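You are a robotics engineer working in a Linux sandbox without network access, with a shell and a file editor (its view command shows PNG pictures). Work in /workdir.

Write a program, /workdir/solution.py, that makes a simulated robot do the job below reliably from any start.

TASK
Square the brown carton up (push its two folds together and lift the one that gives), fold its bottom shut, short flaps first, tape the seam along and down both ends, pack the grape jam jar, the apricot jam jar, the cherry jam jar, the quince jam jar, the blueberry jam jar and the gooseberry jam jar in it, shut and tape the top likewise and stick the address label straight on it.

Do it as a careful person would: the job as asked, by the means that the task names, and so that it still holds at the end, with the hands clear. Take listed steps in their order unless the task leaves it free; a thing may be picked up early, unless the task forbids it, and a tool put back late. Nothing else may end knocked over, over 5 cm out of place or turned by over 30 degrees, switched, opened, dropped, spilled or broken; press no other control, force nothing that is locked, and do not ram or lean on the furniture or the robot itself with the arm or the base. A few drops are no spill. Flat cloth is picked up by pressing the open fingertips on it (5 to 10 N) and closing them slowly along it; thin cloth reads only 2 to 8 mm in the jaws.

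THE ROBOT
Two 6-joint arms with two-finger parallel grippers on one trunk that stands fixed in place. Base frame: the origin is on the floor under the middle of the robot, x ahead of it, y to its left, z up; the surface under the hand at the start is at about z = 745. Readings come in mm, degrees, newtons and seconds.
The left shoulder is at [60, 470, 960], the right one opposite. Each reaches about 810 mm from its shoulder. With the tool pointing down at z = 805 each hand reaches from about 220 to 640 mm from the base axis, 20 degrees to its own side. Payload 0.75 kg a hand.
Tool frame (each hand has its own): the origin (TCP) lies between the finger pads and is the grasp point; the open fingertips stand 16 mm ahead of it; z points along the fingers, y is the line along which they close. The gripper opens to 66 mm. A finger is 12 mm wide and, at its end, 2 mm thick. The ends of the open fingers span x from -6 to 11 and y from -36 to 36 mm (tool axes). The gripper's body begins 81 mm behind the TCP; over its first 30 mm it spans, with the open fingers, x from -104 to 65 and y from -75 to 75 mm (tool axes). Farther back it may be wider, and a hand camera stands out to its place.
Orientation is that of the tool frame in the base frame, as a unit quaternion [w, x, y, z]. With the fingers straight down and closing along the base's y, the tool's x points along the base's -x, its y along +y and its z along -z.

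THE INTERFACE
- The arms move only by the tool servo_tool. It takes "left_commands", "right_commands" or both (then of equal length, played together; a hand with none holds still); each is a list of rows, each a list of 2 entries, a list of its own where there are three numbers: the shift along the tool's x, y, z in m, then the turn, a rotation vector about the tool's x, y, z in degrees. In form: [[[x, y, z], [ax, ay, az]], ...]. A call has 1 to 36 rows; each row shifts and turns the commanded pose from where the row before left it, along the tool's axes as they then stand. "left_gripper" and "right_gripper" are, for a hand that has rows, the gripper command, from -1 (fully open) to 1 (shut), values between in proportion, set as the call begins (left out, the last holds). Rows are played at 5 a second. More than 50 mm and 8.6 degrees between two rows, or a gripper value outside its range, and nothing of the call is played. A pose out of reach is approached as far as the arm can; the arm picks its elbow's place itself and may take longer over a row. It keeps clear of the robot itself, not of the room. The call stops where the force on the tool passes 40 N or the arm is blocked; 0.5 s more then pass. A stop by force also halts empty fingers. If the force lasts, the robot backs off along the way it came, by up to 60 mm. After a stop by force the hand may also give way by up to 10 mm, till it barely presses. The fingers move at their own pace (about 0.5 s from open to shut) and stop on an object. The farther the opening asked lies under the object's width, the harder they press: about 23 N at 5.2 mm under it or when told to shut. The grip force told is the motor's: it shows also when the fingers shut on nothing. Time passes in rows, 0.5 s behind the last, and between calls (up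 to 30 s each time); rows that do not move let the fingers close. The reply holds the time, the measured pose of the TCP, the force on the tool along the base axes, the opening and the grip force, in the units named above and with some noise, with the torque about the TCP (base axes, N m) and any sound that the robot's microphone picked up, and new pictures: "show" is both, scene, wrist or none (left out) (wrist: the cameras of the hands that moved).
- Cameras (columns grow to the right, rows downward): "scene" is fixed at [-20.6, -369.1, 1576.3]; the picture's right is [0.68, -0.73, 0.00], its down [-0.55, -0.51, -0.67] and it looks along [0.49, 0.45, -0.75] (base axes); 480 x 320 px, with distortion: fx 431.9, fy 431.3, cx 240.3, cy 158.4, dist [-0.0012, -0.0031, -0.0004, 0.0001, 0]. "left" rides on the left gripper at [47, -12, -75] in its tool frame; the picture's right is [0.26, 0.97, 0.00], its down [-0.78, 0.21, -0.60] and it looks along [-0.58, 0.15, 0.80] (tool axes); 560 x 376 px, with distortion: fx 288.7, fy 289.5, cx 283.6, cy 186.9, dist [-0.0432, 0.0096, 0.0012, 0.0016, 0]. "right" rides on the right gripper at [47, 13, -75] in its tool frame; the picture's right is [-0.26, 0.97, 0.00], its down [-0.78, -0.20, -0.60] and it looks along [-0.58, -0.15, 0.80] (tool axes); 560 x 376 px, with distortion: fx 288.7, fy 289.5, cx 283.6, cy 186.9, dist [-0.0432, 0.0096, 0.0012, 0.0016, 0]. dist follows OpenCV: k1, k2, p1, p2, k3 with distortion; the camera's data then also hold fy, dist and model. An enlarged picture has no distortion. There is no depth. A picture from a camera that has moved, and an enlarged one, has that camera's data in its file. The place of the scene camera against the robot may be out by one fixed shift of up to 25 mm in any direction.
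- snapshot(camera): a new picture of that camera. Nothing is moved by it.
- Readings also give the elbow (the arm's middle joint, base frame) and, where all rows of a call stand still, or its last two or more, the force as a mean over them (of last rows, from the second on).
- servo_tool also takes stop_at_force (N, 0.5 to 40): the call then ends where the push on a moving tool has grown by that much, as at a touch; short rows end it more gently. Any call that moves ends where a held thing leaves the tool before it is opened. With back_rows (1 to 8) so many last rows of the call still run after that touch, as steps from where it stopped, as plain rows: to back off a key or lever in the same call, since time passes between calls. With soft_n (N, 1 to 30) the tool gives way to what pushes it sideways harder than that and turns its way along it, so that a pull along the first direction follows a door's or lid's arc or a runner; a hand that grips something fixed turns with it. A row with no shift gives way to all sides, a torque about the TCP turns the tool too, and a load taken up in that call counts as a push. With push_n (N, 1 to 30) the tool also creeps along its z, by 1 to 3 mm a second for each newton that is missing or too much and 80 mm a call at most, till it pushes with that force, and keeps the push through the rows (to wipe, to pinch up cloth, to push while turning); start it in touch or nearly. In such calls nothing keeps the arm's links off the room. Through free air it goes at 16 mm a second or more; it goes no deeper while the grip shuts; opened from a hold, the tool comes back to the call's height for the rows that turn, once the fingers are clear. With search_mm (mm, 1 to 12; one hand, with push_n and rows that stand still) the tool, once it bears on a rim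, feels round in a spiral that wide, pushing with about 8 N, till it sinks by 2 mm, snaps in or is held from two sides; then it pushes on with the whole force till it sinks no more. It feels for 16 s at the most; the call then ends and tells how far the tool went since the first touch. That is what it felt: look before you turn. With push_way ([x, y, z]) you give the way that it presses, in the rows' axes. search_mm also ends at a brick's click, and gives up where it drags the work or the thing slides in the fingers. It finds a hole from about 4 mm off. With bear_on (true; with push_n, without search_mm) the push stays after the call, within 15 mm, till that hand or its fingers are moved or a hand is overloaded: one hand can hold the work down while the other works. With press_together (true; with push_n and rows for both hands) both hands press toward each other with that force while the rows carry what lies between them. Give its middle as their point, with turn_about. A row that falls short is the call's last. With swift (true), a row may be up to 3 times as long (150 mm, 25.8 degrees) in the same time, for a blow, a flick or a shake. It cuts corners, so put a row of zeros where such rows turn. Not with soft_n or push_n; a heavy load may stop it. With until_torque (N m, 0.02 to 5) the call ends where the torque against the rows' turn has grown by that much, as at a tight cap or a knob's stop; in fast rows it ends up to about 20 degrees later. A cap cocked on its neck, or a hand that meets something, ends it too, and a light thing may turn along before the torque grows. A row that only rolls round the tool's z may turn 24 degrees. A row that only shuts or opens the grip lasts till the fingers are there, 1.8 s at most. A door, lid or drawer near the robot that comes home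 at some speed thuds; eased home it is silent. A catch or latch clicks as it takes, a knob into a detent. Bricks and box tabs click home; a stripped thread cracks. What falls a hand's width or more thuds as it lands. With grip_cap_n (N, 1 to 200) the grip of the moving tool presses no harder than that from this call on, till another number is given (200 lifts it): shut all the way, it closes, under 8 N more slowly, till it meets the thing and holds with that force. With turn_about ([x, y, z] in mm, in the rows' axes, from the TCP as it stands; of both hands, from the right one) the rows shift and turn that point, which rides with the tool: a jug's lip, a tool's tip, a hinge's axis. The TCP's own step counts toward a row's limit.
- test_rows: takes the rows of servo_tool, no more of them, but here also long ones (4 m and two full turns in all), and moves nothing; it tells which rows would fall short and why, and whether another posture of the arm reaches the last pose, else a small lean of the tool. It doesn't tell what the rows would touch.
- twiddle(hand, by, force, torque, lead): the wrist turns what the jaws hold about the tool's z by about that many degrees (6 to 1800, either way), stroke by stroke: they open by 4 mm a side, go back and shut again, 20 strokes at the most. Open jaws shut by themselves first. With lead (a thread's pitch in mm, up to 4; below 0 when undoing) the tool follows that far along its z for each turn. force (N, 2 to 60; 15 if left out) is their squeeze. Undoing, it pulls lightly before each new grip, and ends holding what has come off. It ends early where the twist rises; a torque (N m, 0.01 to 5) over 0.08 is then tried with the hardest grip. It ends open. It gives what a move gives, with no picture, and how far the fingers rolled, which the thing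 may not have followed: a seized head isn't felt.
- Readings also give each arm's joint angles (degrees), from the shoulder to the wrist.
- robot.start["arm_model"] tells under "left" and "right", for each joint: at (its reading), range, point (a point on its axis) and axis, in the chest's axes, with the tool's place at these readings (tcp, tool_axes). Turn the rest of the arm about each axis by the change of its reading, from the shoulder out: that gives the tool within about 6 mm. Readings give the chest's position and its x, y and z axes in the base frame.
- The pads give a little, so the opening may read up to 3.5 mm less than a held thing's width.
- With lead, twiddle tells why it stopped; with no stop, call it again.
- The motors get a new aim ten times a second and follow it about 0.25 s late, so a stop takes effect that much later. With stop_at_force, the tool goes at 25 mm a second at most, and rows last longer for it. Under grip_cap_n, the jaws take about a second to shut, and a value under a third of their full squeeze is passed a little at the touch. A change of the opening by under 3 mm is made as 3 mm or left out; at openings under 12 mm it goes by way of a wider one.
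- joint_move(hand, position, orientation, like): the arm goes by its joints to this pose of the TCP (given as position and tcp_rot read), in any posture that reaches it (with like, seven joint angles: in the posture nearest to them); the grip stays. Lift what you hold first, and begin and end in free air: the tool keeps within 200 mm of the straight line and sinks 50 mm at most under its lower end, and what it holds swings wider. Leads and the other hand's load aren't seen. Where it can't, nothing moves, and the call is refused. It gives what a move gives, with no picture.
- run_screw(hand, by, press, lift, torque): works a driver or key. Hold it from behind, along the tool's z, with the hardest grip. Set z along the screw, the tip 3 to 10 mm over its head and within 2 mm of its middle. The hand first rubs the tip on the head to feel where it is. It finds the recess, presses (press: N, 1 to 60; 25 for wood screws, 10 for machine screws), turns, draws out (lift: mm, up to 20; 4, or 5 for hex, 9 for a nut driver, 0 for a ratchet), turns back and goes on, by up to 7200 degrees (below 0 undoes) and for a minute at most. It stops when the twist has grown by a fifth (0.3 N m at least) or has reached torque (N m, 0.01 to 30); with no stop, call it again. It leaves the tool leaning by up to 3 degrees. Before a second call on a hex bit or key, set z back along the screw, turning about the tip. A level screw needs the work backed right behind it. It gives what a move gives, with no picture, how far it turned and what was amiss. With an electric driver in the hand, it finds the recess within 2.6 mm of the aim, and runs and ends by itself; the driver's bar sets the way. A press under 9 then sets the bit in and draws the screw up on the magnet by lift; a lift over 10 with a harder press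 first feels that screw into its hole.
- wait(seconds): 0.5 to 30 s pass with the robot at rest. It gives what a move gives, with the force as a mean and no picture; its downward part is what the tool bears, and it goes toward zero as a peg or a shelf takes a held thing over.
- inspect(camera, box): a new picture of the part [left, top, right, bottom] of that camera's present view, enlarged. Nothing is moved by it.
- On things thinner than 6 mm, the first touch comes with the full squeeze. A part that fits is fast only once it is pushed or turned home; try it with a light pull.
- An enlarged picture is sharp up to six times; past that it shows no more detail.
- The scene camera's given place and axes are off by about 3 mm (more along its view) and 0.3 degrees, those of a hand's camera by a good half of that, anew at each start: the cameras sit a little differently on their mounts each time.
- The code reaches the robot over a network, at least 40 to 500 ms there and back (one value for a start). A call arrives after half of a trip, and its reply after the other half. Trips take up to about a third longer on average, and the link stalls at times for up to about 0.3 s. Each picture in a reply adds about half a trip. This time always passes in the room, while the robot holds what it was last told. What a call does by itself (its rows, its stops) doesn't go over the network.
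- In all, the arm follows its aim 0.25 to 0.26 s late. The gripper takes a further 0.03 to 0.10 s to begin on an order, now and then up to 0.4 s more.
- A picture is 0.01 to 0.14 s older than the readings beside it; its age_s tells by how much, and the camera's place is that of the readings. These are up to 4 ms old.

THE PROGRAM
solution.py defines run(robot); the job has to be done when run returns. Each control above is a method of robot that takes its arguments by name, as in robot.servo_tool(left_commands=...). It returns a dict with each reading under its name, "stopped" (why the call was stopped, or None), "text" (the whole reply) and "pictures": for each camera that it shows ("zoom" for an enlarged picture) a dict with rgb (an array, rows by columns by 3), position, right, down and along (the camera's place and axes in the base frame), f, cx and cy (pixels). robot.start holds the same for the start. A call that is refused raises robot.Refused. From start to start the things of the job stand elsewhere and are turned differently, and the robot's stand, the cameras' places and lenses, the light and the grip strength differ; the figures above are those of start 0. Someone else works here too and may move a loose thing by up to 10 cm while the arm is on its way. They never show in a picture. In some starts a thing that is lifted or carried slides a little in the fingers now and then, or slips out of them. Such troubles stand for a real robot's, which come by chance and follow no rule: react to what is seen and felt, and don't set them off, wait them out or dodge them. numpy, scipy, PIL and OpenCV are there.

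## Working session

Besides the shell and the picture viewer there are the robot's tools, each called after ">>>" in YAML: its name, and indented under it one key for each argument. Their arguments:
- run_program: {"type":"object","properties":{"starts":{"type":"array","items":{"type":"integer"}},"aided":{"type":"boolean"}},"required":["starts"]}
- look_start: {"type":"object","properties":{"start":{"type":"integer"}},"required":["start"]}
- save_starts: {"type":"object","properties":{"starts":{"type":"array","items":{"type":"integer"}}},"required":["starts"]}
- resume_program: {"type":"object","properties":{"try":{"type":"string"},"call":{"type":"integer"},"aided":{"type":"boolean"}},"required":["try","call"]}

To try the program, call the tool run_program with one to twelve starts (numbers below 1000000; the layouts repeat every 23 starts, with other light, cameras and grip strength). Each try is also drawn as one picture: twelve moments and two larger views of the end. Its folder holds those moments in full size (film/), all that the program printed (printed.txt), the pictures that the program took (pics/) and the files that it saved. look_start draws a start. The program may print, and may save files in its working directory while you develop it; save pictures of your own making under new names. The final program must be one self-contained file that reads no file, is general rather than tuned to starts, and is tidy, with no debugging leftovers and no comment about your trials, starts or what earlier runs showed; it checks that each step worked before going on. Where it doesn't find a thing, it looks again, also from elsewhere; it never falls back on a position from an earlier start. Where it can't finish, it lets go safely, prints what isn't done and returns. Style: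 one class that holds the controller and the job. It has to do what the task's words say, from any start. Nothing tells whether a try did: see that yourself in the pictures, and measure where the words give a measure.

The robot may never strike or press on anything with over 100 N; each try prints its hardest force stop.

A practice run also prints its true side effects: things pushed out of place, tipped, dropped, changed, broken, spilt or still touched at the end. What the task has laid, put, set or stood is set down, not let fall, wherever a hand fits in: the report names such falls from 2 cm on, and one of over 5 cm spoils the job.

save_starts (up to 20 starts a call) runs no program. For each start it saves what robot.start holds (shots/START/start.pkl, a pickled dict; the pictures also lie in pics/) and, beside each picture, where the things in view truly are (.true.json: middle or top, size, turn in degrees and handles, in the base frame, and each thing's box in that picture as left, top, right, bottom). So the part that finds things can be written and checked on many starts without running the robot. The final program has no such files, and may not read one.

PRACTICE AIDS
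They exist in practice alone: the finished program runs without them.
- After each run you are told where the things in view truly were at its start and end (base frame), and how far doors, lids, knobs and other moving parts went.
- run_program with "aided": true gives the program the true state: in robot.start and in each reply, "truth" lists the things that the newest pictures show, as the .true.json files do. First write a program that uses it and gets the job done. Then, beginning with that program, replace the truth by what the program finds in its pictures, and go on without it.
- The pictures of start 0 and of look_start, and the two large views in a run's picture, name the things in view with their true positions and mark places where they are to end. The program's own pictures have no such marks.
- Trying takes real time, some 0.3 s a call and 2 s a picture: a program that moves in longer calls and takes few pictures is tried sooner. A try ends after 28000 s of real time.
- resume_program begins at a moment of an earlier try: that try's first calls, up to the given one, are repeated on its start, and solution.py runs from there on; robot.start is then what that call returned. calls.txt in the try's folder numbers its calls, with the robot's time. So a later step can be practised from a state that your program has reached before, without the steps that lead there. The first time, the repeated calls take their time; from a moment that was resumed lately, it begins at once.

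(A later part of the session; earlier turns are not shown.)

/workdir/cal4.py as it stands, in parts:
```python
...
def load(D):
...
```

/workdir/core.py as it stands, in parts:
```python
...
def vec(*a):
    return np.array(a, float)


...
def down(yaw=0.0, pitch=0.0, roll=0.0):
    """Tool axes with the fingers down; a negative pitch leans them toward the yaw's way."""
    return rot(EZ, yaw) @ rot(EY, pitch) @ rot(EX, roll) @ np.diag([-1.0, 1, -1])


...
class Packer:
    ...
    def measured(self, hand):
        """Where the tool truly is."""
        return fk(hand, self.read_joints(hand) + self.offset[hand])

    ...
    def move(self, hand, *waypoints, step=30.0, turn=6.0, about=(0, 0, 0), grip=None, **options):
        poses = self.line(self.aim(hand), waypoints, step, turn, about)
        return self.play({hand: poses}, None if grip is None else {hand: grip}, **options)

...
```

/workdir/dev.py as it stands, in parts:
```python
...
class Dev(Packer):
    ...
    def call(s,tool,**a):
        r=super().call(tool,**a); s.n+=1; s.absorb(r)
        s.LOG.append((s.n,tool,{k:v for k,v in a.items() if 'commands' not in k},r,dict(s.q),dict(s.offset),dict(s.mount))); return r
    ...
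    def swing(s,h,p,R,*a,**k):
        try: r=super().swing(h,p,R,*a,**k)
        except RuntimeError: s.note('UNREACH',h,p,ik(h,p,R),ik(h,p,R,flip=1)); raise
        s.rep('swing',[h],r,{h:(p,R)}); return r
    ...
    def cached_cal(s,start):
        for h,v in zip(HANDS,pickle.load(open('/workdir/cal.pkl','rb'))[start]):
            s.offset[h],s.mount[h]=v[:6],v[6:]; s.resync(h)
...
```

View /workdir/v/a.png

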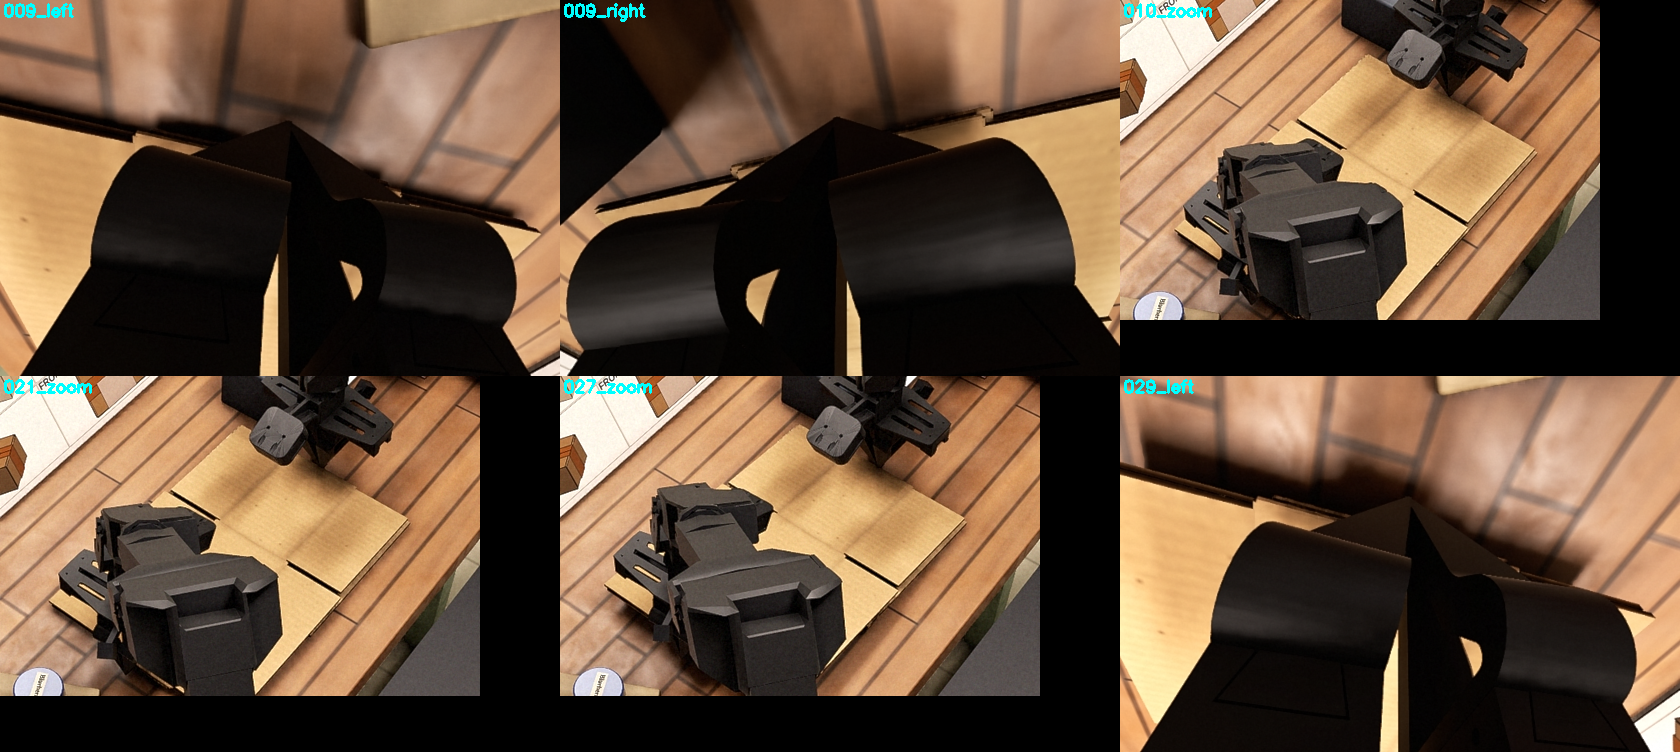

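```bash
cd /workdir && ls && cat core.py
```

```text
__pycache__
bot.py
cal.pkl
cal1.py
cal2.py
cal3.py
cal4.py
cal5.py
cal6.py
cal7.py
core.py
dev.py
e1.py
e2.py
e3.py
kin.py
mk.sh
mont.py
mosaic.py
pics
runs
savecal.py
shots
show.sh
solution.py
start0
v
"""Set up a flat carton, pack six jam jars in it, tape it shut and label it."""
import cv2
import numpy as np
from scipy.optimize import least_squares
from scipy.spatial.transform import Rotation

HANDS = ("left", "right")
EX, EY, EZ = np.eye(3)
TABLE = 745.0

# The arm: its six joints leave out the third reading, which never moves.
SIDE = {"left": -1, "right": 1}
SHOULDER = {"left": np.array([60, 470, 960.0]), "right": np.array([60, -470, 960.0])}
LIMITS = np.array([[-175, 175], [-104, 70], [2, 178], [-175, 175], [-105, 126], [-175, 175.0]])
UPPER_ARM, FOREARM, HAND, ELBOW_BEND = 305.94, 300.0, 199.7, 11.31
FRICTION = np.array([0.27, 0.62, 0.45, 0.1, 0.13, 0.3])
SAG = np.array([0, 1.66, 1.42, 5, 4, 10])


def vec(*a):
    return np.array(a, float)


def unit(v):
    return np.asarray(v, float) / np.linalg.norm(v)


def rot(axis, degrees):
    return Rotation.from_rotvec(np.asarray(axis, float) * degrees, degrees=True).as_matrix()


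def rotvec(R):
    return Rotation.from_matrix(R).as_rotvec(degrees=True)


def wrap(degrees):
    return (degrees + 180) % 360 - 180


def frame(z, x=None, y=None):
    """Axes with the given z, and x or y as near as may be to the one given."""
    z = unit(z)
    if x is None:
        x = np.cross(y, z)
    x = unit(x - z * (z @ x))
    return np.c_[x, np.cross(z, x), z]


def down(yaw=0.0, pitch=0.0, roll=0.0):
    """Tool axes with the fingers down; a negative pitch leans them toward the yaw's way."""
    return rot(EZ, yaw) @ rot(EY, pitch) @ rot(EX, roll) @ np.diag([-1.0, 1, -1])


def chain(hand, q):
    """Elbow, wrist, tool axes and joint axes at these joint angles."""
    s = SIDE[hand]
    R1 = rot(EZ, s * q[0])
    R3 = R1 @ rot(EY, q[1] + q[2])
    R4 = R3 @ rot(EZ, s * q[3])
    R = R4 @ rot(EY, q[4]) @ rot(EZ, s * q[5])
    elbow = SHOULDER[hand] + R1 @ rot(EY, q[1] + ELBOW_BEND) @ EZ * UPPER_ARM
    axes = np.array([s * EZ, R1[:, 1], R1[:, 1], s * R3[:, 2], R4[:, 1], s * R[:, 2]])
    return elbow, elbow + R3[:, 2] * FOREARM, R, axes


def fk(hand, q):
    _, wrist, R, _ = chain(hand, q)
    return wrist + R[:, 2] * HAND, R


def ik(hand, p, R, near=None, flip=0):
    """Joint angles for a pose: those nearest to `near`, else with the given wrist flip."""
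    s = SIDE[hand]
    w = p - R[:, 2] * HAND - SHOULDER[hand]
    d = np.linalg.norm(w)
    if not 60 < d < UPPER_ARM + FOREARM - 1:
        return None
    q1 = np.degrees(np.arctan2(w[1], w[0]))
    lift = np.degrees(np.arccos((UPPER_ARM**2 + d * d - FOREARM**2) / (2 * UPPER_ARM * d)))
    bend = np.degrees(np.arccos((UPPER_ARM**2 + FOREARM**2 - d * d) / (2 * UPPER_ARM * FOREARM)))
    q2 = np.degrees(np.arctan2(np.hypot(w[0], w[1]), w[2])) - lift - ELBOW_BEND
    q3 = 180 - bend + ELBOW_BEND
    M = (rot(EZ, q1) @ rot(EY, q2 + q3)).T @ R
    q4, q6 = np.degrees([np.arctan2(M[1, 2], M[0, 2]), np.arctan2(M[2, 1], -M[2, 0])])
    q5 = np.degrees(np.arccos(np.clip(M[2, 2], -1, 1)))
    both = [vec(s * q1, q2, q3, s * q4, q5, s * q6),
            vec(s * q1, q2, q3, s * wrap(q4 + 180), -q5, s * wrap(q6 + 180))]
    if near is None:
        return both[flip]
    return min((near + wrap(q - near) for q in both), key=lambda q: abs(q - near).sum())


def margin(q):
    """Degrees left to the nearest joint limit."""
    return -999.0 if q is None else min((q - LIMITS[:, 0]).min(), (LIMITS[:, 1] - q).min())


def sag(hand, q):
    """Degrees by which gravity pulls each joint off its command."""
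    elbow, wrist, R, axes = chain(hand, q)
    shoulder = SHOULDER[hand]
    masses = [((shoulder + elbow) / 2, 0.3), ((elbow + wrist) / 2, 0.6), (wrist + R @ vec(-12, 0, 70), 1.0)]
    out = np.zeros(6)
    for j, (point, first) in enumerate(zip([shoulder] * 2 + [elbow] + [wrist] * 3, (0, 0, 1, 2, 2, 2))):
        out[j] = sum(m * (c - point) for c, m in masses[first:]) @ np.cross(-EZ, axes[j])
    return SAG * out / 1000


def project(view, points):
    """Pixels of base-frame points in a view; points behind the camera land far outside."""
    X = (np.asarray(points, float) - view["C"]) @ view["R"]
    z = np.maximum(X[..., 2], 1e-3)
    x, y = np.clip(X[..., 0] / z, -2, 2), np.clip(X[..., 1] / z, -2, 2)
    k1, k2, p1, p2, _ = view["dist"]
    r2 = x * x + y * y
    g = 1 + k1 * r2 + k2 * r2 * r2
    return np.stack([view["cx"] + view["f"] * (x * g + 2 * p1 * x * y + p2 * (r2 + 2 * x * x)),
                     view["cy"] + view["fy"] * (y * g + p1 * (r2 + 2 * y * y) + 2 * p2 * x * y)], -1)


def sample(image, pixels, nearest=False):
    """The image's values at an array of pixels; zero outside."""
    u = np.asarray(pixels, np.float32)
    flat = u if u.ndim == 3 else u.reshape(1, -1, 2)
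    out = cv2.remap(image, flat[..., 0], flat[..., 1], cv2.INTER_NEAREST if nearest else cv2.INTER_LINEAR)
    return out.reshape(u.shape[:-1] + image.shape[2:])


class Packer:
    """The controller of both arms, the camera work and the job."""

    def __init__(self, robot):
        self.robot = robot
        self.last = robot.start
        self.offset = {h: np.zeros(6) for h in HANDS}
        self.mount = {h: np.zeros(6) for h in HANDS}
        self.trim = {h: np.zeros(6) for h in HANDS}
        self.command, self.q, self.slack = {}, {}, {}
        for hand in HANDS:
            self.resync(hand)

    # ------------------------------------------------------------------ arm control

    def call(self, tool, **arguments):
        reply = getattr(self.robot, tool)(**arguments)
        if "left_position" in reply:
            self.last = reply
        return reply

    def read_joints(self, hand):
        return np.delete(np.array(self.last[hand + "_joint angles"], float), 2)

    def read_pose(self, hand):
        w, x, y, z = self.last[hand + "_tcp_rot"]
        return vec(*self.last[hand + "_position"]), Rotation.from_quat([x, y, z, w]).as_matrix()

    def measured(self, hand):
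        """Where the tool truly is."""
        return fk(hand, self.read_joints(hand) + self.offset[hand])

    def aim(self, hand):
        """Where the tool was last meant to be."""
        return fk(hand, self.q[hand])

    def resync(self, hand):
        """Take the present pose as the commanded one, as the robot does after a stop."""
        self.command[hand] = self.read_pose(hand)
        self.q[hand] = self.read_joints(hand) + self.offset[hand]
        self.slack[hand] = np.zeros(6)

    def motor_pose(self, hand, q, slack):
        """The pose to command so that the soft joints come to q against gravity and friction."""
        return fk(hand, q - self.offset[hand] - sag(hand, q) + FRICTION * slack + self.trim[hand])

    def line(self, start, waypoints, step=30.0, turn=6.0, about=(0, 0, 0)):
        """Poses along straight legs, on which the tool point `about` moves evenly."""
        (p0, R0), poses = start, []
        for p, R in waypoints:
            R = R0 if R is None else R
            v, a, b = rotvec(R0.T @ R), p0 + R0 @ about, p + R @ about
            n = int(np.ceil(max(1, np.linalg.norm(p - p0) / step, np.linalg.norm(v) / turn)))
            for t in np.arange(1, n + 1) / n:
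                Rt = R0 @ rot(v, t)
                poses.append((a + (b - a) * t - Rt @ about, Rt))
            p0, R0 = p, R
        return poses

    def track(self, hand, poses, q):
        """Joint angles along the poses, going on from q; None if one is out of reach."""
        out = []
        for p, R in poses:
            q = ik(hand, p, R, q)
            if q is None or margin(q - self.offset[hand]) < 1.5:
                return None
            out.append(q)
        return out

    def play(self, paths, grips=None, rest=2, show="none", **options):
        """Move the hands through their lists of poses together, and let them come to rest."""
        count = max(len(poses) for poses in paths.values())
        plans = {}
        for hand, poses in paths.items():
            angles = self.track(hand, poses, self.q[hand])
            if angles is None:
                raise RuntimeError(f"the {hand} hand can't reach its place")
            angles = [self.q[hand]] + angles
            angles += angles[-1:] * (count + rest - len(poses))
            slack, plans[hand] = self.slack[hand], []
            for before, q in zip(angles, angles[1:]):
                slack = np.clip(slack + (q - before) / 0.15, -1, 1)
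                plans[hand].append((q, slack))
            if rest:
                plans[hand].append((angles[-1], np.zeros(6)))
        total = len(plans[hand])
        for first in range(0, total, 36):
            arguments = dict(options, show=show if first + 36 >= total else "none")
            for hand, plan in plans.items():
                rows = []
                for self.q[hand], self.slack[hand] in plan[first:first + 36]:
                    (p0, R0), (p, R) = self.command[hand], self.motor_pose(hand, self.q[hand], self.slack[hand])
                    rows.append([(R0.T @ (p - p0) / 1000).tolist(), rotvec(R0.T @ R).tolist()])
                    self.command[hand] = p, R
                arguments[hand + "_commands"] = rows
                if grips and hand in grips:
                    arguments[hand + "_gripper"] = float(1 - np.clip(grips[hand], 0, 66) / 33)
            reply = self.call("servo_tool", **arguments)
            if reply["stopped"]:
                for hand in paths:
                    self.resync(hand)
                break
        return reply

    def move(self, hand, *waypoints, step=30.0, turn=6.0, about=(0, 0, 0), grip=None, **options):
        poses = self.line(self.aim(hand), waypoints, step, turn, about)
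        return self.play({hand: poses}, None if grip is None else {hand: grip}, **options)

    def shift(self, hand, by, **options):
        return self.move(hand, (self.aim(hand)[0] + by, None), **options)

    def grip(self, hand, width, **options):
        self.play({hand: [self.aim(hand)] * 2}, {hand: width}, **options)
        return self.last[hand + "_gripper_width"]

    def settle(self, hand, within=1.5):
        """Trim away what is left between the aim and the measured pose."""
        for _ in range(2):
            if np.linalg.norm(self.measured(hand)[0] - self.aim(hand)[0]) < within:
                return
            error = self.q[hand] - self.read_joints(hand) - self.offset[hand]
            self.trim[hand] = self.trim[hand] + 0.7 * error
            self.slack[hand] = np.clip(error / 0.2, -1, 1)
            self.play({hand: [self.aim(hand)]})

    def swing(self, hand, p, R, flip=None):
        """Go to a pose through free air by the joints, changing the posture if need be."""
        choices = [ik(hand, p, R, flip=f) for f in ((0, 1) if flip is None else (flip,))]
        q = max(choices, key=lambda q: -999 if q is None else min(margin(q), 15) - 0.02 * abs(q - self.q[hand]).sum())
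        if q is None or margin(q - self.offset[hand]) < 1.5:
            raise RuntimeError(f"the {hand} hand can't reach its place")
        self.trim[hand] = np.zeros(6)
        position, axes = self.motor_pose(hand, q, 0)
        x, y, z, w = Rotation.from_matrix(axes).as_quat().tolist()
        reply = self.call("joint_move", hand=hand, position=position.tolist(), orientation=[w, x, y, z],
                          like=np.insert(q - self.offset[hand], 2, 0).tolist())
        self.command[hand], self.q[hand], self.slack[hand] = (position, axes), q, np.zeros(6)
        if reply["stopped"]:
            self.resync(hand)
        return reply

    # ------------------------------------------------------------------ cameras

    def view(self, picture, hand=None):
        """A picture with its camera's data; a hand's camera is put where it truly is."""
        axes = np.array([picture["right"], picture["down"], picture["along"]], float).T
        view = {"rgb": picture["rgb"], "hand": hand, "f": picture["f"], "fy": picture.get("fy", picture["f"]),
                "cx": picture["cx"], "cy": picture["cy"], "dist": picture.get("dist", (0,) * 5),
                "C": vec(*picture["position"]), "R": Rotation.from_matrix(axes).as_matrix()}
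        if hand:
            p, R = self.read_pose(hand)
            view["q"] = ik(hand, p, R, self.read_joints(hand))
            view["in_tool"] = (view["C"] - p) @ R, R.T @ view["R"]
            view["clear"] = self.clear_of_fingers(view["rgb"])
            view["C"], view["R"] = self.camera_pose(view, self.offset[hand], self.mount[hand])
        return view

    def camera_pose(self, view, offset, mount):
        p, R = fk(view["hand"], view["q"] + offset)
        place, axes = view["in_tool"]
        return p + R @ (place + mount[:3]), R @ rot(mount[3:], 1) @ axes

    def clear_of_fingers(self, rgb):
        """Mask of a hand's picture without the large black shapes at its lower rim."""
        level = cv2.GaussianBlur(rgb.max(2), (0, 0), 1.5)
        dark = (level < 0.27 * np.percentile(level, 85)).astype(np.uint8)
        dark = cv2.morphologyEx(dark, cv2.MORPH_OPEN, np.ones((5, 5)))
        _, parts = cv2.connectedComponents(dark)
        rim = np.r_[parts[-1], parts[110:, 0], parts[110:, -1]]
        fingers = np.isin(parts, rim[rim > 0]).astype(np.uint8)
        return cv2.erode(1 - fingers, np.ones((7, 7)), borderValue=0)

    # ------------------------------------------------------------------ survey and calibration

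    def survey(self):
        """Pictures of the whole table from both hands, in varied postures."""
        stations = [(330, 440, 1090, 0, 0), (470, 480, 1090, -45, 8), (400, 400, 1100, -100, 5),
                    (300, 330, 1060, -10, -12), (400, 260, 1080, 35, 12), (330, 190, 1050, 95, 0),
                    (370, 170, 1010, 125, 12), (300, 230, 1090, 60, -10)]
        views = [self.view(self.robot.start["pictures"][h], h) for h in HANDS]
        for k, (x, y, z, yaw, pitch) in enumerate(stations):
            paths = {}
            for hand, s in SIDE.items():
                pose = vec(x, -s * y, z), down(s * yaw, pitch)
                paths[hand] = self.line(self.aim(hand), [pose], 36, 6.5)
            reply = self.play(paths, {h: 66 for h in HANDS}, show="wrist")
            views += [self.view(reply["pictures"][h], h) for h in HANDS]
        return views

    def table_features(self, view):
        """SIFT features of the view laid flat on the table: places, rays and descriptors."""
        cell, height = 1.25, TABLE + 5
        x, y = np.meshgrid(np.arange(170, 900, cell), np.arange(-750, 750, cell))
        plane = np.stack([x, y, np.full_like(x, height)], -1)
        pixels = project(view, plane)
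        flat = sample(cv2.cvtColor(view["rgb"], cv2.COLOR_RGB2GRAY), pixels)
        mask = sample(cv2.erode(view["clear"], np.ones((7, 7))), pixels, nearest=True)
        mask[np.linalg.norm(plane - view["C"], axis=-1) > 2.0 * (view["C"][2] - TABLE)] = 0
        sift = cv2.SIFT_create(contrastThreshold=0.01, edgeThreshold=12)
        keys = {(round(k.pt[0]), round(k.pt[1])): k for k in sift.detect(flat, mask) if k.size > 3}
        for key in keys.values():
            key.angle = 0
        keys, descriptors = sift.compute(flat, list(keys.values()))
        if len(keys) < 10:
            return None
        places = np.array([[170 + k.pt[0] * cell, -750 + k.pt[1] * cell, height] for k in keys])
        return places, (places - view["C"]) @ view["R"], np.sqrt(descriptors / descriptors.sum(1, keepdims=True))

    def match_features(self, one, other):
        distance = np.sqrt(np.maximum(2 - 2 * one[2] @ other[2].T, 0))
        distance[np.linalg.norm(one[0][:, None] - other[0], axis=2) > 95] = 2
        best, two = distance.argmin(1), np.partition(distance, 1, axis=1)
        mutual = distance.argmin(0)[best] == np.arange(len(best))
        i = np.flatnonzero(mutual & (two[:, 0] < np.minimum(0.85 * two[:, 1], 0.55)))
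        if len(i) >= 10:
            _, inliers = cv2.findHomography(one[0][i, :2], other[0][best[i], :2], cv2.RANSAC, 2.5)
            if inliers is not None and inliers.sum() >= 10:
                i = i[inliers[:, 0] > 0][:80]
                return one[1][i], other[1][best[i]]
        return None

    def calibrate(self, views):
        """Find the joints' zero errors and the cameras' seats that make all views agree on the table."""
        features = [self.table_features(v) for v in views]
        pairs, rays = [], []
        for a in range(len(views)):
            for b in range(a):
                found = features[a] and features[b] and self.match_features(features[a], features[b])
                if found:
                    pairs += [(a, b)] * len(found[0])
                    rays.append(np.stack(found, 1))
        if len(pairs) < 200:
            return False
        pairs, rays = np.array(pairs), np.concatenate(rays)
        spread = np.tile([1.5, 0.4, 0.4, 3, 3, 3, 1.7, 1.7, 1.7, 0.17, 0.17, 0.17], 2)

        def misfit(x):
            x = dict(zip(HANDS, x.reshape(2, 2, 6)))
            C, R = (np.array(a)[pairs] for a in zip(*[self.camera_pose(v, *x[v["hand"]]) for v in views]))
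            ways = np.einsum("nkij,nkj->nki", R, rays)
            ways /= -ways[..., 2:]
            gap, parallax = (a[:, 0, :2] - a[:, 1, :2] for a in (C + ways * (C[..., 2:] - TABLE), ways))
            size = np.linalg.norm(parallax, axis=1) + 1e-6
            across = (gap[:, 0] * parallax[:, 1] - gap[:, 1] * parallax[:, 0]) / size
            along = (gap * parallax).sum(1) / size
            on_carton = along - 11.5 * size
            return np.r_[across, np.where(abs(on_carton) < 0.5 * abs(along), on_carton, along)]

        x = np.ravel([(self.offset[h], self.mount[h]) for h in HANDS])
        for scale in (30, 15, 8, 4, 2, 1.5, 1, 1, 0.8, 0.8, 0.8, 0.8):
            r = misfit(x)
            J = np.array([misfit(x + d) - r for d in np.eye(24) * 1e-3]).T.clip(-0.05, 0.05) / 1e-3
            weight = 0.1 / (scale**2 + r * r)
            x = x - np.linalg.solve(J.T @ (J * weight[:, None]) + np.diag(spread**-2), J.T @ (weight * r) + x / spread**2)
        for hand, (offset, mount) in zip(HANDS, x.reshape(2, 2, 6)):
            self.q[hand] = self.q[hand] + offset - self.offset[hand]
            self.offset[hand], self.mount[hand] = offset, mount
        for view in views:
            view["C"], view["R"] = self.camera_pose(view, self.offset[view["hand"]], self.mount[view["hand"]])
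        self.note("calibrated", len(pairs), np.median(abs(misfit(x))), x.reshape(2, 12).round(2).tolist())
        return np.median(abs(misfit(x))) < 1.2

    def note(self, *words):
        pass
```

```bash
cd /workdir && cat dev.py && cat e1.py && cat mk.sh show.sh && python3 -c "
import json
print(json.dumps(json.load(open('shots/19/pics/000_scene.true.json')))[:6000])" 2>/dev/null || ls shots/19 shots/19/pics
```

```text
import pickle, traceback, copy, time, os, glob
np.set_printoptions(precision=1,suppress=True,linewidth=250)
class Dev(Packer):
    SKIP=('robot','last','f','LOG','ST','n','picked')
    def __init__(s,robot):
        s.f=open('log.txt','w'); s.LOG=[]; s.ST={}; s.n=0; s.T={}
        super().__init__(robot); s.scene=robot.start['pictures'].get('scene'); s.absorb(robot.start)
        if 'RESUME' in globals():
            n,S=pickle.load(open('/workdir/runs/'+RESUME[0]+'/st.pkl','rb'))[RESUME[1]]; s.__dict__.update(S); s.n=n
    def absorb(s,r):
        for t in r.get('truth') or []: s.T[t['name'].replace('brown carton ','')]=t
    def mark(s,name):
        s.ST[name]=(s.n,copy.deepcopy({k:v for k,v in s.__dict__.items() if k not in s.SKIP and not callable(v)})); pickle.dump(s.ST,open('st.pkl','wb')); s.note('MARK',name,'call',s.n)
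    def note(s,*a): print(*a,file=s.f,flush=True)
    def call(s,tool,**a):
        r=super().call(tool,**a); s.n+=1; s.absorb(r)
        s.LOG.append((s.n,tool,{k:v for k,v in a.items() if 'commands' not in k},r,dict(s.q),dict(s.offset),dict(s.mount))); return r
    def rep(s,tag,hands,r,want):
        o=f"{s.n} {tag} t{s.last['t']:.0f}"
        for h in hands:
            p,R=s.measured(h); o+=f" |{h[0]} {p.round()} e{(p-want[h][0]).round()} r{rotvec(R@want[h][1].T).round()} F{np.array(r[h+'_ft_force']).round()} w{r[h+'_gripper_width']:.0f}"
        if r.get('stopped'): o+=' STOP '+r['stopped'][:130]
        for k in r:
            if k not in('text','truth','pictures','stopped','t','arm_model') and not k.startswith(('left_','right_','chest','left joints','right joints','stopped in')): o+=f' [{k}: {r[k]}]'
        o=o.replace('. ',' ').replace('.]',']').replace('-0 ','0 ').replace('-0]','0]')
        while '  ' in o: o=o.replace('  ',' ')
        s.note(o.replace('[ ','['))
    def play(s,paths,*a,**k):
        for h,v in paths.items():
            if s.track(h,v,s.q[h]) is None:
                q=s.q[h]
                for i,(p,R) in enumerate(v):
                    q2=ik(h,p,R,q)
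                    if q2 is None or margin(q2-s.offset[h])<1.5: s.note('UNREACH',h,i,len(v),p,q,q2); break
                    q=q2
        r=super().play(paths,*a,**k); s.rep('play',paths,r,{h:v[-1] if v else s.aim(h) for h,v in paths.items()}); return r
    def swing(s,h,p,R,*a,**k):
        try: r=super().swing(h,p,R,*a,**k)
        except RuntimeError: s.note('UNREACH',h,p,ik(h,p,R),ik(h,p,R,flip=1)); raise
        s.rep('swing',[h],r,{h:(p,R)}); return r
    def state(s,cam='scene',r=None):
        if r is None: r=s.call('snapshot',camera=cam)
        o=''
        for t in sorted(r.get('truth') or [],key=lambda t:t['name']):
            n=t['name'].replace('brown carton ','')
            if 'now' in t: o+=f" {''.join(w[0] for w in n.split()) if n[0]!='b' else 'k'+''.join(w[0] for w in n.split()[1:])}={t['now']:g}"
            elif n in('brown carton','red tape gun','inside') or 'tape' in n: o+=f" {n[-6:]}:{[int(x) for x in t.get('centre',t.get('top'))]} y{t.get('yaw')} t{t.get('tilt')}"
        s.note('   STATE',o); return r
    def zoom(s,P,half,cam='scene',c=None):
        c=c or s.scene
        X=np.array([c['right'],c['down'],c['along']])@(np.array(P,float)-c['position']); u=c['cx']+c['f']*X[0]/X[2]; v=c['cy']+c['f']*X[1]/X[2]; w=c['f']*half/X[2]
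        h_,w_=c['rgb'].shape[:2]
        r=s.call('inspect',camera=cam,box=[int(max(0,u-1.5*w)),int(max(0,v-w)),int(min(w_,u+1.5*w)),int(min(h_,v+w))]); s.state(r=r); return r
    def cached_cal(s,start):
        for h,v in zip(HANDS,pickle.load(open('/workdir/cal.pkl','rb'))[start]):
            s.offset[h],s.mount[h]=v[:6],v[6:]; s.resync(h)
def run(robot):
    b=Dev(robot)
    try: job(b)
    except Exception: b.note(traceback.format_exc()); print('EXC')
    pickle.dump(b.LOG,open('log.pkl','wb'))
def heading(az,el,x=None,y=None): return frame(rot(EZ,az)@rot(EY,el)@EX,x=x,y=y)
def job(b):
    b.cached_cal(19)
    c=vec(398,-53,745); Rc=rot(EZ,89); ex=Rc[:,0]
    A=c-102*ex+1*EZ; B=c+242*ex+1*EZ
    def tip(d,P,t=0):
        t=np.radians(t); z=d*np.sin(t)-EZ*np.cos(t); R=frame(z,x=-d); return P-16*z+6*R[:,0],R
    pl=lambda P,t=0: tip(-ex,P,t)
    pr=lambda P,t=0: tip(ex,P,t)
    p,R=pl(B+12*ex+100*EZ); b.swing('left',p,R); p,R=pr(A-12*ex+100*EZ); b.swing('right',p,R)
    b.move('left',pl(B+12*ex+15*EZ),grip=0); b.move('right',pr(A-12*ex+15*EZ),grip=0)
    b.move('left',pl(B+12*ex),step=5); b.move('right',pr(A-12*ex),step=5)
    b.play({'left':b.line(b.aim('left'),[pl(B)],4),'right':b.line(b.aim('right'),[pr(A)],4)},show='wrist')
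    b.zoom(c+70*ex+[0,0,50],170)
    b.mark('a')
    for d in (5,10,15,20,25,30,35):
        r=b.play({'left':b.line(b.aim('left'),[pl(B-d*ex)],2),'right':b.line(b.aim('right'),[pr(A+d*ex)],2)})
        b.state(r=r)
        if r['stopped']: break
    b.zoom(c+70*ex+[0,0,50],170)
    for i in range(4): b.state(r=b.shift('left',8*EZ,step=2))
    b.zoom(c+70*ex+[0,0,50],170)
    b.call('snapshot',camera='left')
#!/bin/sh
cd /workdir; (sed '/^def run(robot)/,$d' core.py; cat dev.py "$@") > solution.py; python3 -m py_compile solution.py
#!/bin/sh
# show.sh [cols] [scale] [glob]
D=$(ls -dt /workdir/runs/* | head -1); echo $D; date +%H:%M; cut -c1-250 $D/log.txt | tail -${N:-60}; python3 /workdir/mont.py /workdir/v/a.png ${1:-3} ${2:-1} $(ls $D/pics/${3:-*zoom}.png | grep -v /000_)
{"time_s": 0.0, "things": [{"name": "grape jam jar", "centre": [599.0, 369.0, 783.0], "size": [50.0, 50.0, 57.0], "yaw": 124.0, "tilt": 0, "foot_top_z": [755.0, 812.0], "box": [122, 197, 141, 216]}, {"name": "brown carton inside", "top": [440.0, -54.0, 818.0], "size": [188.0, 128.0], "yaw": 89.0}, {"name": "apricot jam jar", "centre": [559.0, 449.0, 783.0], "size": [50.0, 50.0, 57.0], "yaw": 102.0, "tilt": 0, "foot_top_z": [755.0, 812.0], "box": [110, 224, 132, 250]}, {"name": "cherry jam jar", "centre": [520.0, 330.0, 783.0], "size": [50.0, 50.0, 57.0], "yaw": 136.0, "tilt": 0, "foot_top_z": [755.0, 812.0], "box": [152, 214, 170, 226]}, {"name": "quince jam jar", "centre": [480.0, 410.0, 783.0], "size": [50.0, 50.0, 57.0], "yaw": 111.0, "tilt": 0, "foot_top_z": [755.0, 812.0], "box": [141, 229, 162, 255]}, {"name": "blueberry jam jar", "centre": [441.0, 291.0, 783.0], "size": [50.0, 50.0, 57.0], "yaw": 116.0, "tilt": 0, "foot_top_z": [755.0, 812.0], "box": [182, 213, 200, 232]}, {"name": "gooseberry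 jam jar", "centre": [401.0, 371.0, 783.0], "size": [50.0, 50.0, 57.0], "yaw": 128.0, "tilt": 0, "foot_top_z": [755.0, 812.0], "box": [172, 235, 193, 261]}, {"name": "address label", "centre": [484.0, -235.0, 820.0], "size": [76.0, 114.0, 0.0], "yaw": -90.0, "tilt": 0, "foot_top_z": [819.0, 821.0]}, {"name": "brown carton back top flap", "centre": [317.0, 88.0, 756.0], "handles": [[289.0, 89.0, 756.0]], "moves": "turns", "axis": [-0.02, -1.0, 0.0], "pivot": [352.0, 88.0, 756.0], "now": 0.0, "shut_open": [90.0, 0.0], "box": [240, 174, 298, 218]}, {"name": "brown carton front top flap", "centre": [314.0, -51.0, 747.0], "handles": [[287.0, -51.0, 747.0]], "moves": "turns", "axis": [0.02, 1.0, 0.0], "pivot": [349.0, -52.0, 747.0], "now": 0.0, "shut_open": [90.0, 0.0], "box": [280, 159, 321, 199]}, {"name": "brown carton back wall", "centre": [401.0, 87.0, 756.0], "moves": "turns", "axis": [1.0, -0.02, 0.0], "pivot": [403.0, 187.0, 754.0], "now": 178.0, "shut_open": [90.0, 0.0], "box": [214, 158, 280, 216]}, {"name": "brown carton left top flap", "centre": [317.0, -82.0, 753.0], "handles": [[290.0, -81.0, 753.0]], "moves": "turns", "axis": [-0.02, -1.0, -0.03], "pivot": [353.0, -82.0, 753.0], "now": 0.0, "shut_open": [90.0, 0.0], "box": [279, 148, 320, 184]}, {"name": "brown carton left wall", "centre": [397.0, -83.0, 753.0], "moves": "turns", "axis": [1.0, -0.02, 0.0], "pivot": [398.0, -13.0, 754.0], "now": 2.0, "shut_open": [90.0, 0.0], "box": [256, 135, 303, 172]}, {"name": "brown carton right wall", "centre": [401.0, 117.0, 749.0], "moves": "turns", "axis": [1.0, -0.02, 0.0], "pivot": [400.0, 47.0, 748.0], "now": 2.0, "shut_open": [90.0, 0.0]}, {"name": "brown carton back bottom flap", "centre": [484.0, 85.0, 756.0], "handles": [[512.0, 117.0, 756.0]], "moves": "turns", "axis":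 [0.02, 1.0, 0.0], "pivot": [449.0, 86.0, 756.0], "now": 0.0, "shut_open": [90.0, 0.0], "box": [201, 149, 254, 198]}, {"name": "brown carton front bottom flap", "centre": [481.0, -55.0, 747.0], "handles": [[508.0, -88.0, 747.0]], "moves": "turns", "axis": [-0.02, -1.0, 0.0], "pivot": [446.0, -54.0, 747.0], "now": 0.0, "shut_open": [90.0, 0.0], "box": [238, 130, 258, 158]}]}
```

View /workdir/start0/pics/000_scene.png

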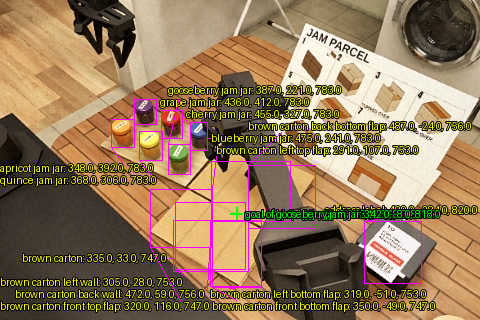

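```bash
cd /workdir && cat runs/010_start19/log.txt | cut -c1-260; ls runs/010_start19 runs/010_start19/pics; ls v; python3 -c "
import pickle
s=pickle.load(open('shots/19/start.pkl','rb'))
print(s.keys()); print(s['text'][:3000])"; nproc; free -g; pip list 2>/dev/null | head -50
```

```text
1 swing t2 |l [402 210 865] e[-1 3 3] r[0 0 0] F[-8 5 1] w66
2 swing t4 |r [396 -171 858] e[0 2 -4] r[0 0 0] F[8 9 -2] w66
3 play t6 |l [402 208 778] e[-1 1 1] r[0 0 0] F[-1 1 0] w0
4 play t8 |r [396 -172 779] e[0 1 2] r[0 0 0] F[1 2 0] w0
5 play t11 |l [402 208 760] e[-1 1 -2] r[0 0 0] F[0 0 -1] w0
6 play t13 |r [395 -172 762] e[-1 1 0] r[0 0 0] F[2 3 -1] w0
7 play t15 |l [402 196 763] e[0 1 1] r[0 0 0] F[-2 2 0] w0 |r [396 -160 762] e[0 1 0] r[0 0 0] F[1 1 -1] w0
   STATE  carton:[398, -53, 747] y89.0 t0 kw=178 fbf=0 inside:[440, -54, 818] y89.0 tNone lbf=0 ltf=0 lw=2 rbf=-0 rtf=-0 rw=2
MARK a call 8
9 play t18 |l [403 195 761] e[1 6 -1] r[1 0 0] F[-5 5 1] w0 |r [397 -160 761] e[1 -4 -1] r[0 0 0] F[0 -1 1] w0
   STATE  carton:[398, -54, 748] y89.0 t1 kw=178 fbf=0 inside:[440, -54, 820] y89.0 tNone lbf=0 ltf=0 lw=2 rbf=-0 rtf=-0 rw=2
10 play t20 |l [405 195 762] e[3 10 0] r[1 0 1] F[-1 4 2] w0 |r [398 -160 761] e[2 -9 -1] r[-1 0 0] F[-5 -7 2] w0
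   STATE  carton:[398, -54, 748] y88.0 t1 kw=178 fbf=0 inside:[440, -54, 820] y88.0 tNone lbf=0 ltf=0 lw=2 rbf=-0 rtf=-0 rw=2
11 play t22 |l [405 195 761] e[3 15 -1] r[1 1 1] F[-8 12 4] w0 |r [399 -160 762] e[3 -14 0] r[-1 1 -1] F[-6 -11 3] w0
   STATE  carton:[400, -54, 748] y89.0 t1 kw=178 fbf=0 inside:[442, -54, 820] y89.0 tNone lbf=0 ltf=0 lw=2 rbf=-0 rtf=-0 rw=2
12 play t24 |l [407 194 763] e[5 19 1] r[1 1 1] F[-9 16 5] w0 |r [402 -160 760] e[6 -19 -2] r[-2 1 -1] F[-10 -17 3] w0
   STATE  carton:[402, -54, 748] y89.0 t1 kw=178 fbf=0 inside:[444, -55, 819] y89.0 tNone lbf=0 ltf=0 lw=2 rbf=-0 rtf=-0 rw=2
13 play t26 |l [409 194 762] e[7 24 0] r[2 1 1] F[-10 18 9] w0 |r [404 -160 761] e[8 -24 -1] r[-2 1 -2] F[-10 -20 6] w0
   STATE  carton:[404, -55, 748] y89.0 t1 kw=178 fbf=0 inside:[446, -55, 820] y89.0 tNone lbf=0 ltf=0 lw=2 rbf=-0 rtf=-0 rw=2
14 play t29 |l [410 194 762] e[9 29 0] r[2 1 2] F[-13 23 10] w0 |r [405 -160 760] e[9 -29 -2] r[-3 1 -2] F[-12 -23 8] w0
   STATE  carton:[405, -55, 748] y89.0 t1 kw=178 fbf=0 inside:[447, -55, 819] y89.0 tNone lbf=0 ltf=0 lw=2 rbf=-0 rtf=-0 rw=2
15 play t31 |l [412 194 763] e[11 34 1] r[3 1 2] F[-14 26 12] w0 |r [408 -160 760] e[11 -34 -2] r[-3 1 -2] F[-14 -27 9] w0
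   STATE  carton:[407, -55, 747] y89.0 t0 kw=178 fbf=0 inside:[449, -55, 819] y89.0 tNone lbf=0 ltf=0 lw=2 rbf=-0 rtf=-0 rw=2
   STATE  carton:[408, -55, 747] y89.0 t0 kw=178 inside:[450, -55, 819] y89.0 tNone lbf=0 ltf=0 lw=2 rbf=-0 rtf=-0 rw=2
17 play t34 |l [413 193 764] e[11 34 -6] r[3 1 2] F[-7 18 3] w0
   STATE  carton:[408, -55, 747] y89.0 t0 kw=178 inside:[451, -56, 819] y89.0 tNone lbf=0 ltf=0 lw=2 rbf=-0 rtf=-0 rw=2
18 play t36 |l [413 194 766] e[11 34 -12] r[3 1 2] F[0 15 -3] w0
   STATE  carton:[409, -54, 747] y89.0 t0 kw=178 inside:[451, -55, 819] y89.0 tNone lbf=0 ltf=0 lw=2 rbf=-0 rtf=-0 rw=2
19 play t38 |l [415 194 777] e[13 34 -9] r[3 1 3] F[0 13 -3] w0
   STATE  carton:[410, -54, 751] y89.0 t2 kw=178 inside:[452, -58, 822] y89.0 tNone lbf=0 ltf=0 lw=2 rbf=-0 rtf=-0 rw=2
20 play t41 |l [417 193 787] e[15 33 -7] r[3 1 3] F[5 11 -1] w0
   STATE  carton:[411, -54, 753] y89.0 t4 kw=178 inside:[453, -60, 825] y89.0 tNone lbf=0 ltf=0 lw=2 rbf=-0 rtf=-0 rw=2
   STATE  carton:[412, -54, 753] y89.0 t4 kw=178 inside:[454, -60, 825] y89.0 tNone lbf=0 ltf=0 lw=2 rbf=-0 rtf=-0 rw=2
runs/010_start19:
calls.txt
film
film.png
log.pkl
log.txt
pics
printed.txt
solution.py
st.pkl

runs/010_start19/pics:
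000_left.json
000_left.png
000_right.json
000_right.png
000_scene.json
000_scene.png
009_left.json
009_left.png
009_right.json
009_right.png
010_zoom.json
010_zoom.png
021_zoom.json
021_zoom.png
027_zoom.json
027_zoom.png
029_left.json
029_left.png
a.png
b.png
m0.png
m1.png
dict_keys(['stopped', 'text', 't', 'left_position', 'left_tcp_rot', 'left_ft_force', 'left_torque', 'left_gripper_width', 'left_grasp_force', 'left_joint angles', 'left_elbow', 'right_position', 'right_tcp_rot', 'right_ft_force', 'right_torque', 'right_gripper_width', 'right_grasp_force', 'right_joint angles', 'right_elbow', 'chest position', 'chest axes', 'pictures', 'arm_model'])
t: 0.0
left_position: [381.0, 434.5, 986.5]
left_tcp_rot: [-0.01, 0.0, 1.0, 0.001]
left_ft_force: [0.6, -0.7, 0.1]
left_torque: [0.01, -0.05, 0.04]
left_gripper_width: 66.0
left_grasp_force: 0.1
left_joint angles: [6.2, -4.3, 0.0, 109.3, 0.1, 76.1, 6.2]
left_elbow: [97.0, 465.9, 1264.0]
right_position: [350.1, 10.4, 951.8]
right_tcp_rot: [-0.007, -0.004, 1.0, -0.01]
right_ft_force: [0.4, 0.5, 0.9]
right_torque: [-0.04, -0.01, -0.01]
right_gripper_width: 66.0
right_grasp_force: 0.0
right_joint angles: [58.8, 50.8, 0.0, 29.9, 0.1, 100.7, 58.3]
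right_elbow: [200.0, -239.2, 1103.1]
chest position: [0.0, -0.1, 959.9]
chest axes: [[1.0, -0.0002, 0.0], [0.0002, 1.0, 0.0], [0.0, 0.0, 1.0]]
2
               total        used        free      shared  buff/cache   available
Mem:               3           0           3           0           0           3
Swap:              0           0           0
```

```bash
cd /workdir && cat >> dev.py <<'EOF'
def wzoom(b,hand,P,half):
    """enlarged wrist picture round base point P"""
    p,R=b.measured(hand); pic=b.robot.start['pictures'][hand]
    w,x,y,z=b.robot.start[hand+'_tcp_rot']; R0=Rotation.from_quat([x,y,z,w]).as_matrix(); p0=vec(*b.robot.start[hand+'_position'])
    C=p+R@(R0.T@(vec(*pic['position'])-p0)+b.mount[hand][:3]); A=R@R0.T@np.array([pic['right'],pic['down'],pic['along']]).T
    X=(vec(*P)-C)@A; u=pic['cx']+pic['f']*X[0]/X[2]; v=pic['cy']+pic['f']*X[1]/X[2]; w=pic['f']*half/X[2]
    return b.call('inspect',camera=hand,box=[int(max(0,u-1.5*w)),int(max(0,v-w)),int(min(560,u+1.5*w)),int(min(376,v+w))])
EOF
cat > e4.py <<'EOF'
def job(b):
    b.cached_cal(19)
    b.swing('left',vec(330,230,880),down(0,-10)); b.swing('right',vec(330,-190,880),down(0,-10))
    b.move('left',(vec(335,205,785),down(-15,-30))); b.move('right',(vec(335,-170,785),down(15,-30)))
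    wzoom(b,'left',(352,185,753),22); wzoom(b,'right',(350,-151,748),22)
    b.move('left',(vec(370,205,785),down(-75,-30))); b.move('right',(vec(370,-170,785),down(75,-30)))
    wzoom(b,'left',(360,187,753),22); wzoom(b,'right',(358,-153,748),22)
    b.move('left',(vec(300,17,800),down(0,-25)),(vec(272,17,780),down(0,-25)))
    wzoom(b,'left',(282,17,750),45)
    wzoom(b,'left',(282,-13,750),20)
EOF
./mk.sh e4.py
```

```text
(no output)
```

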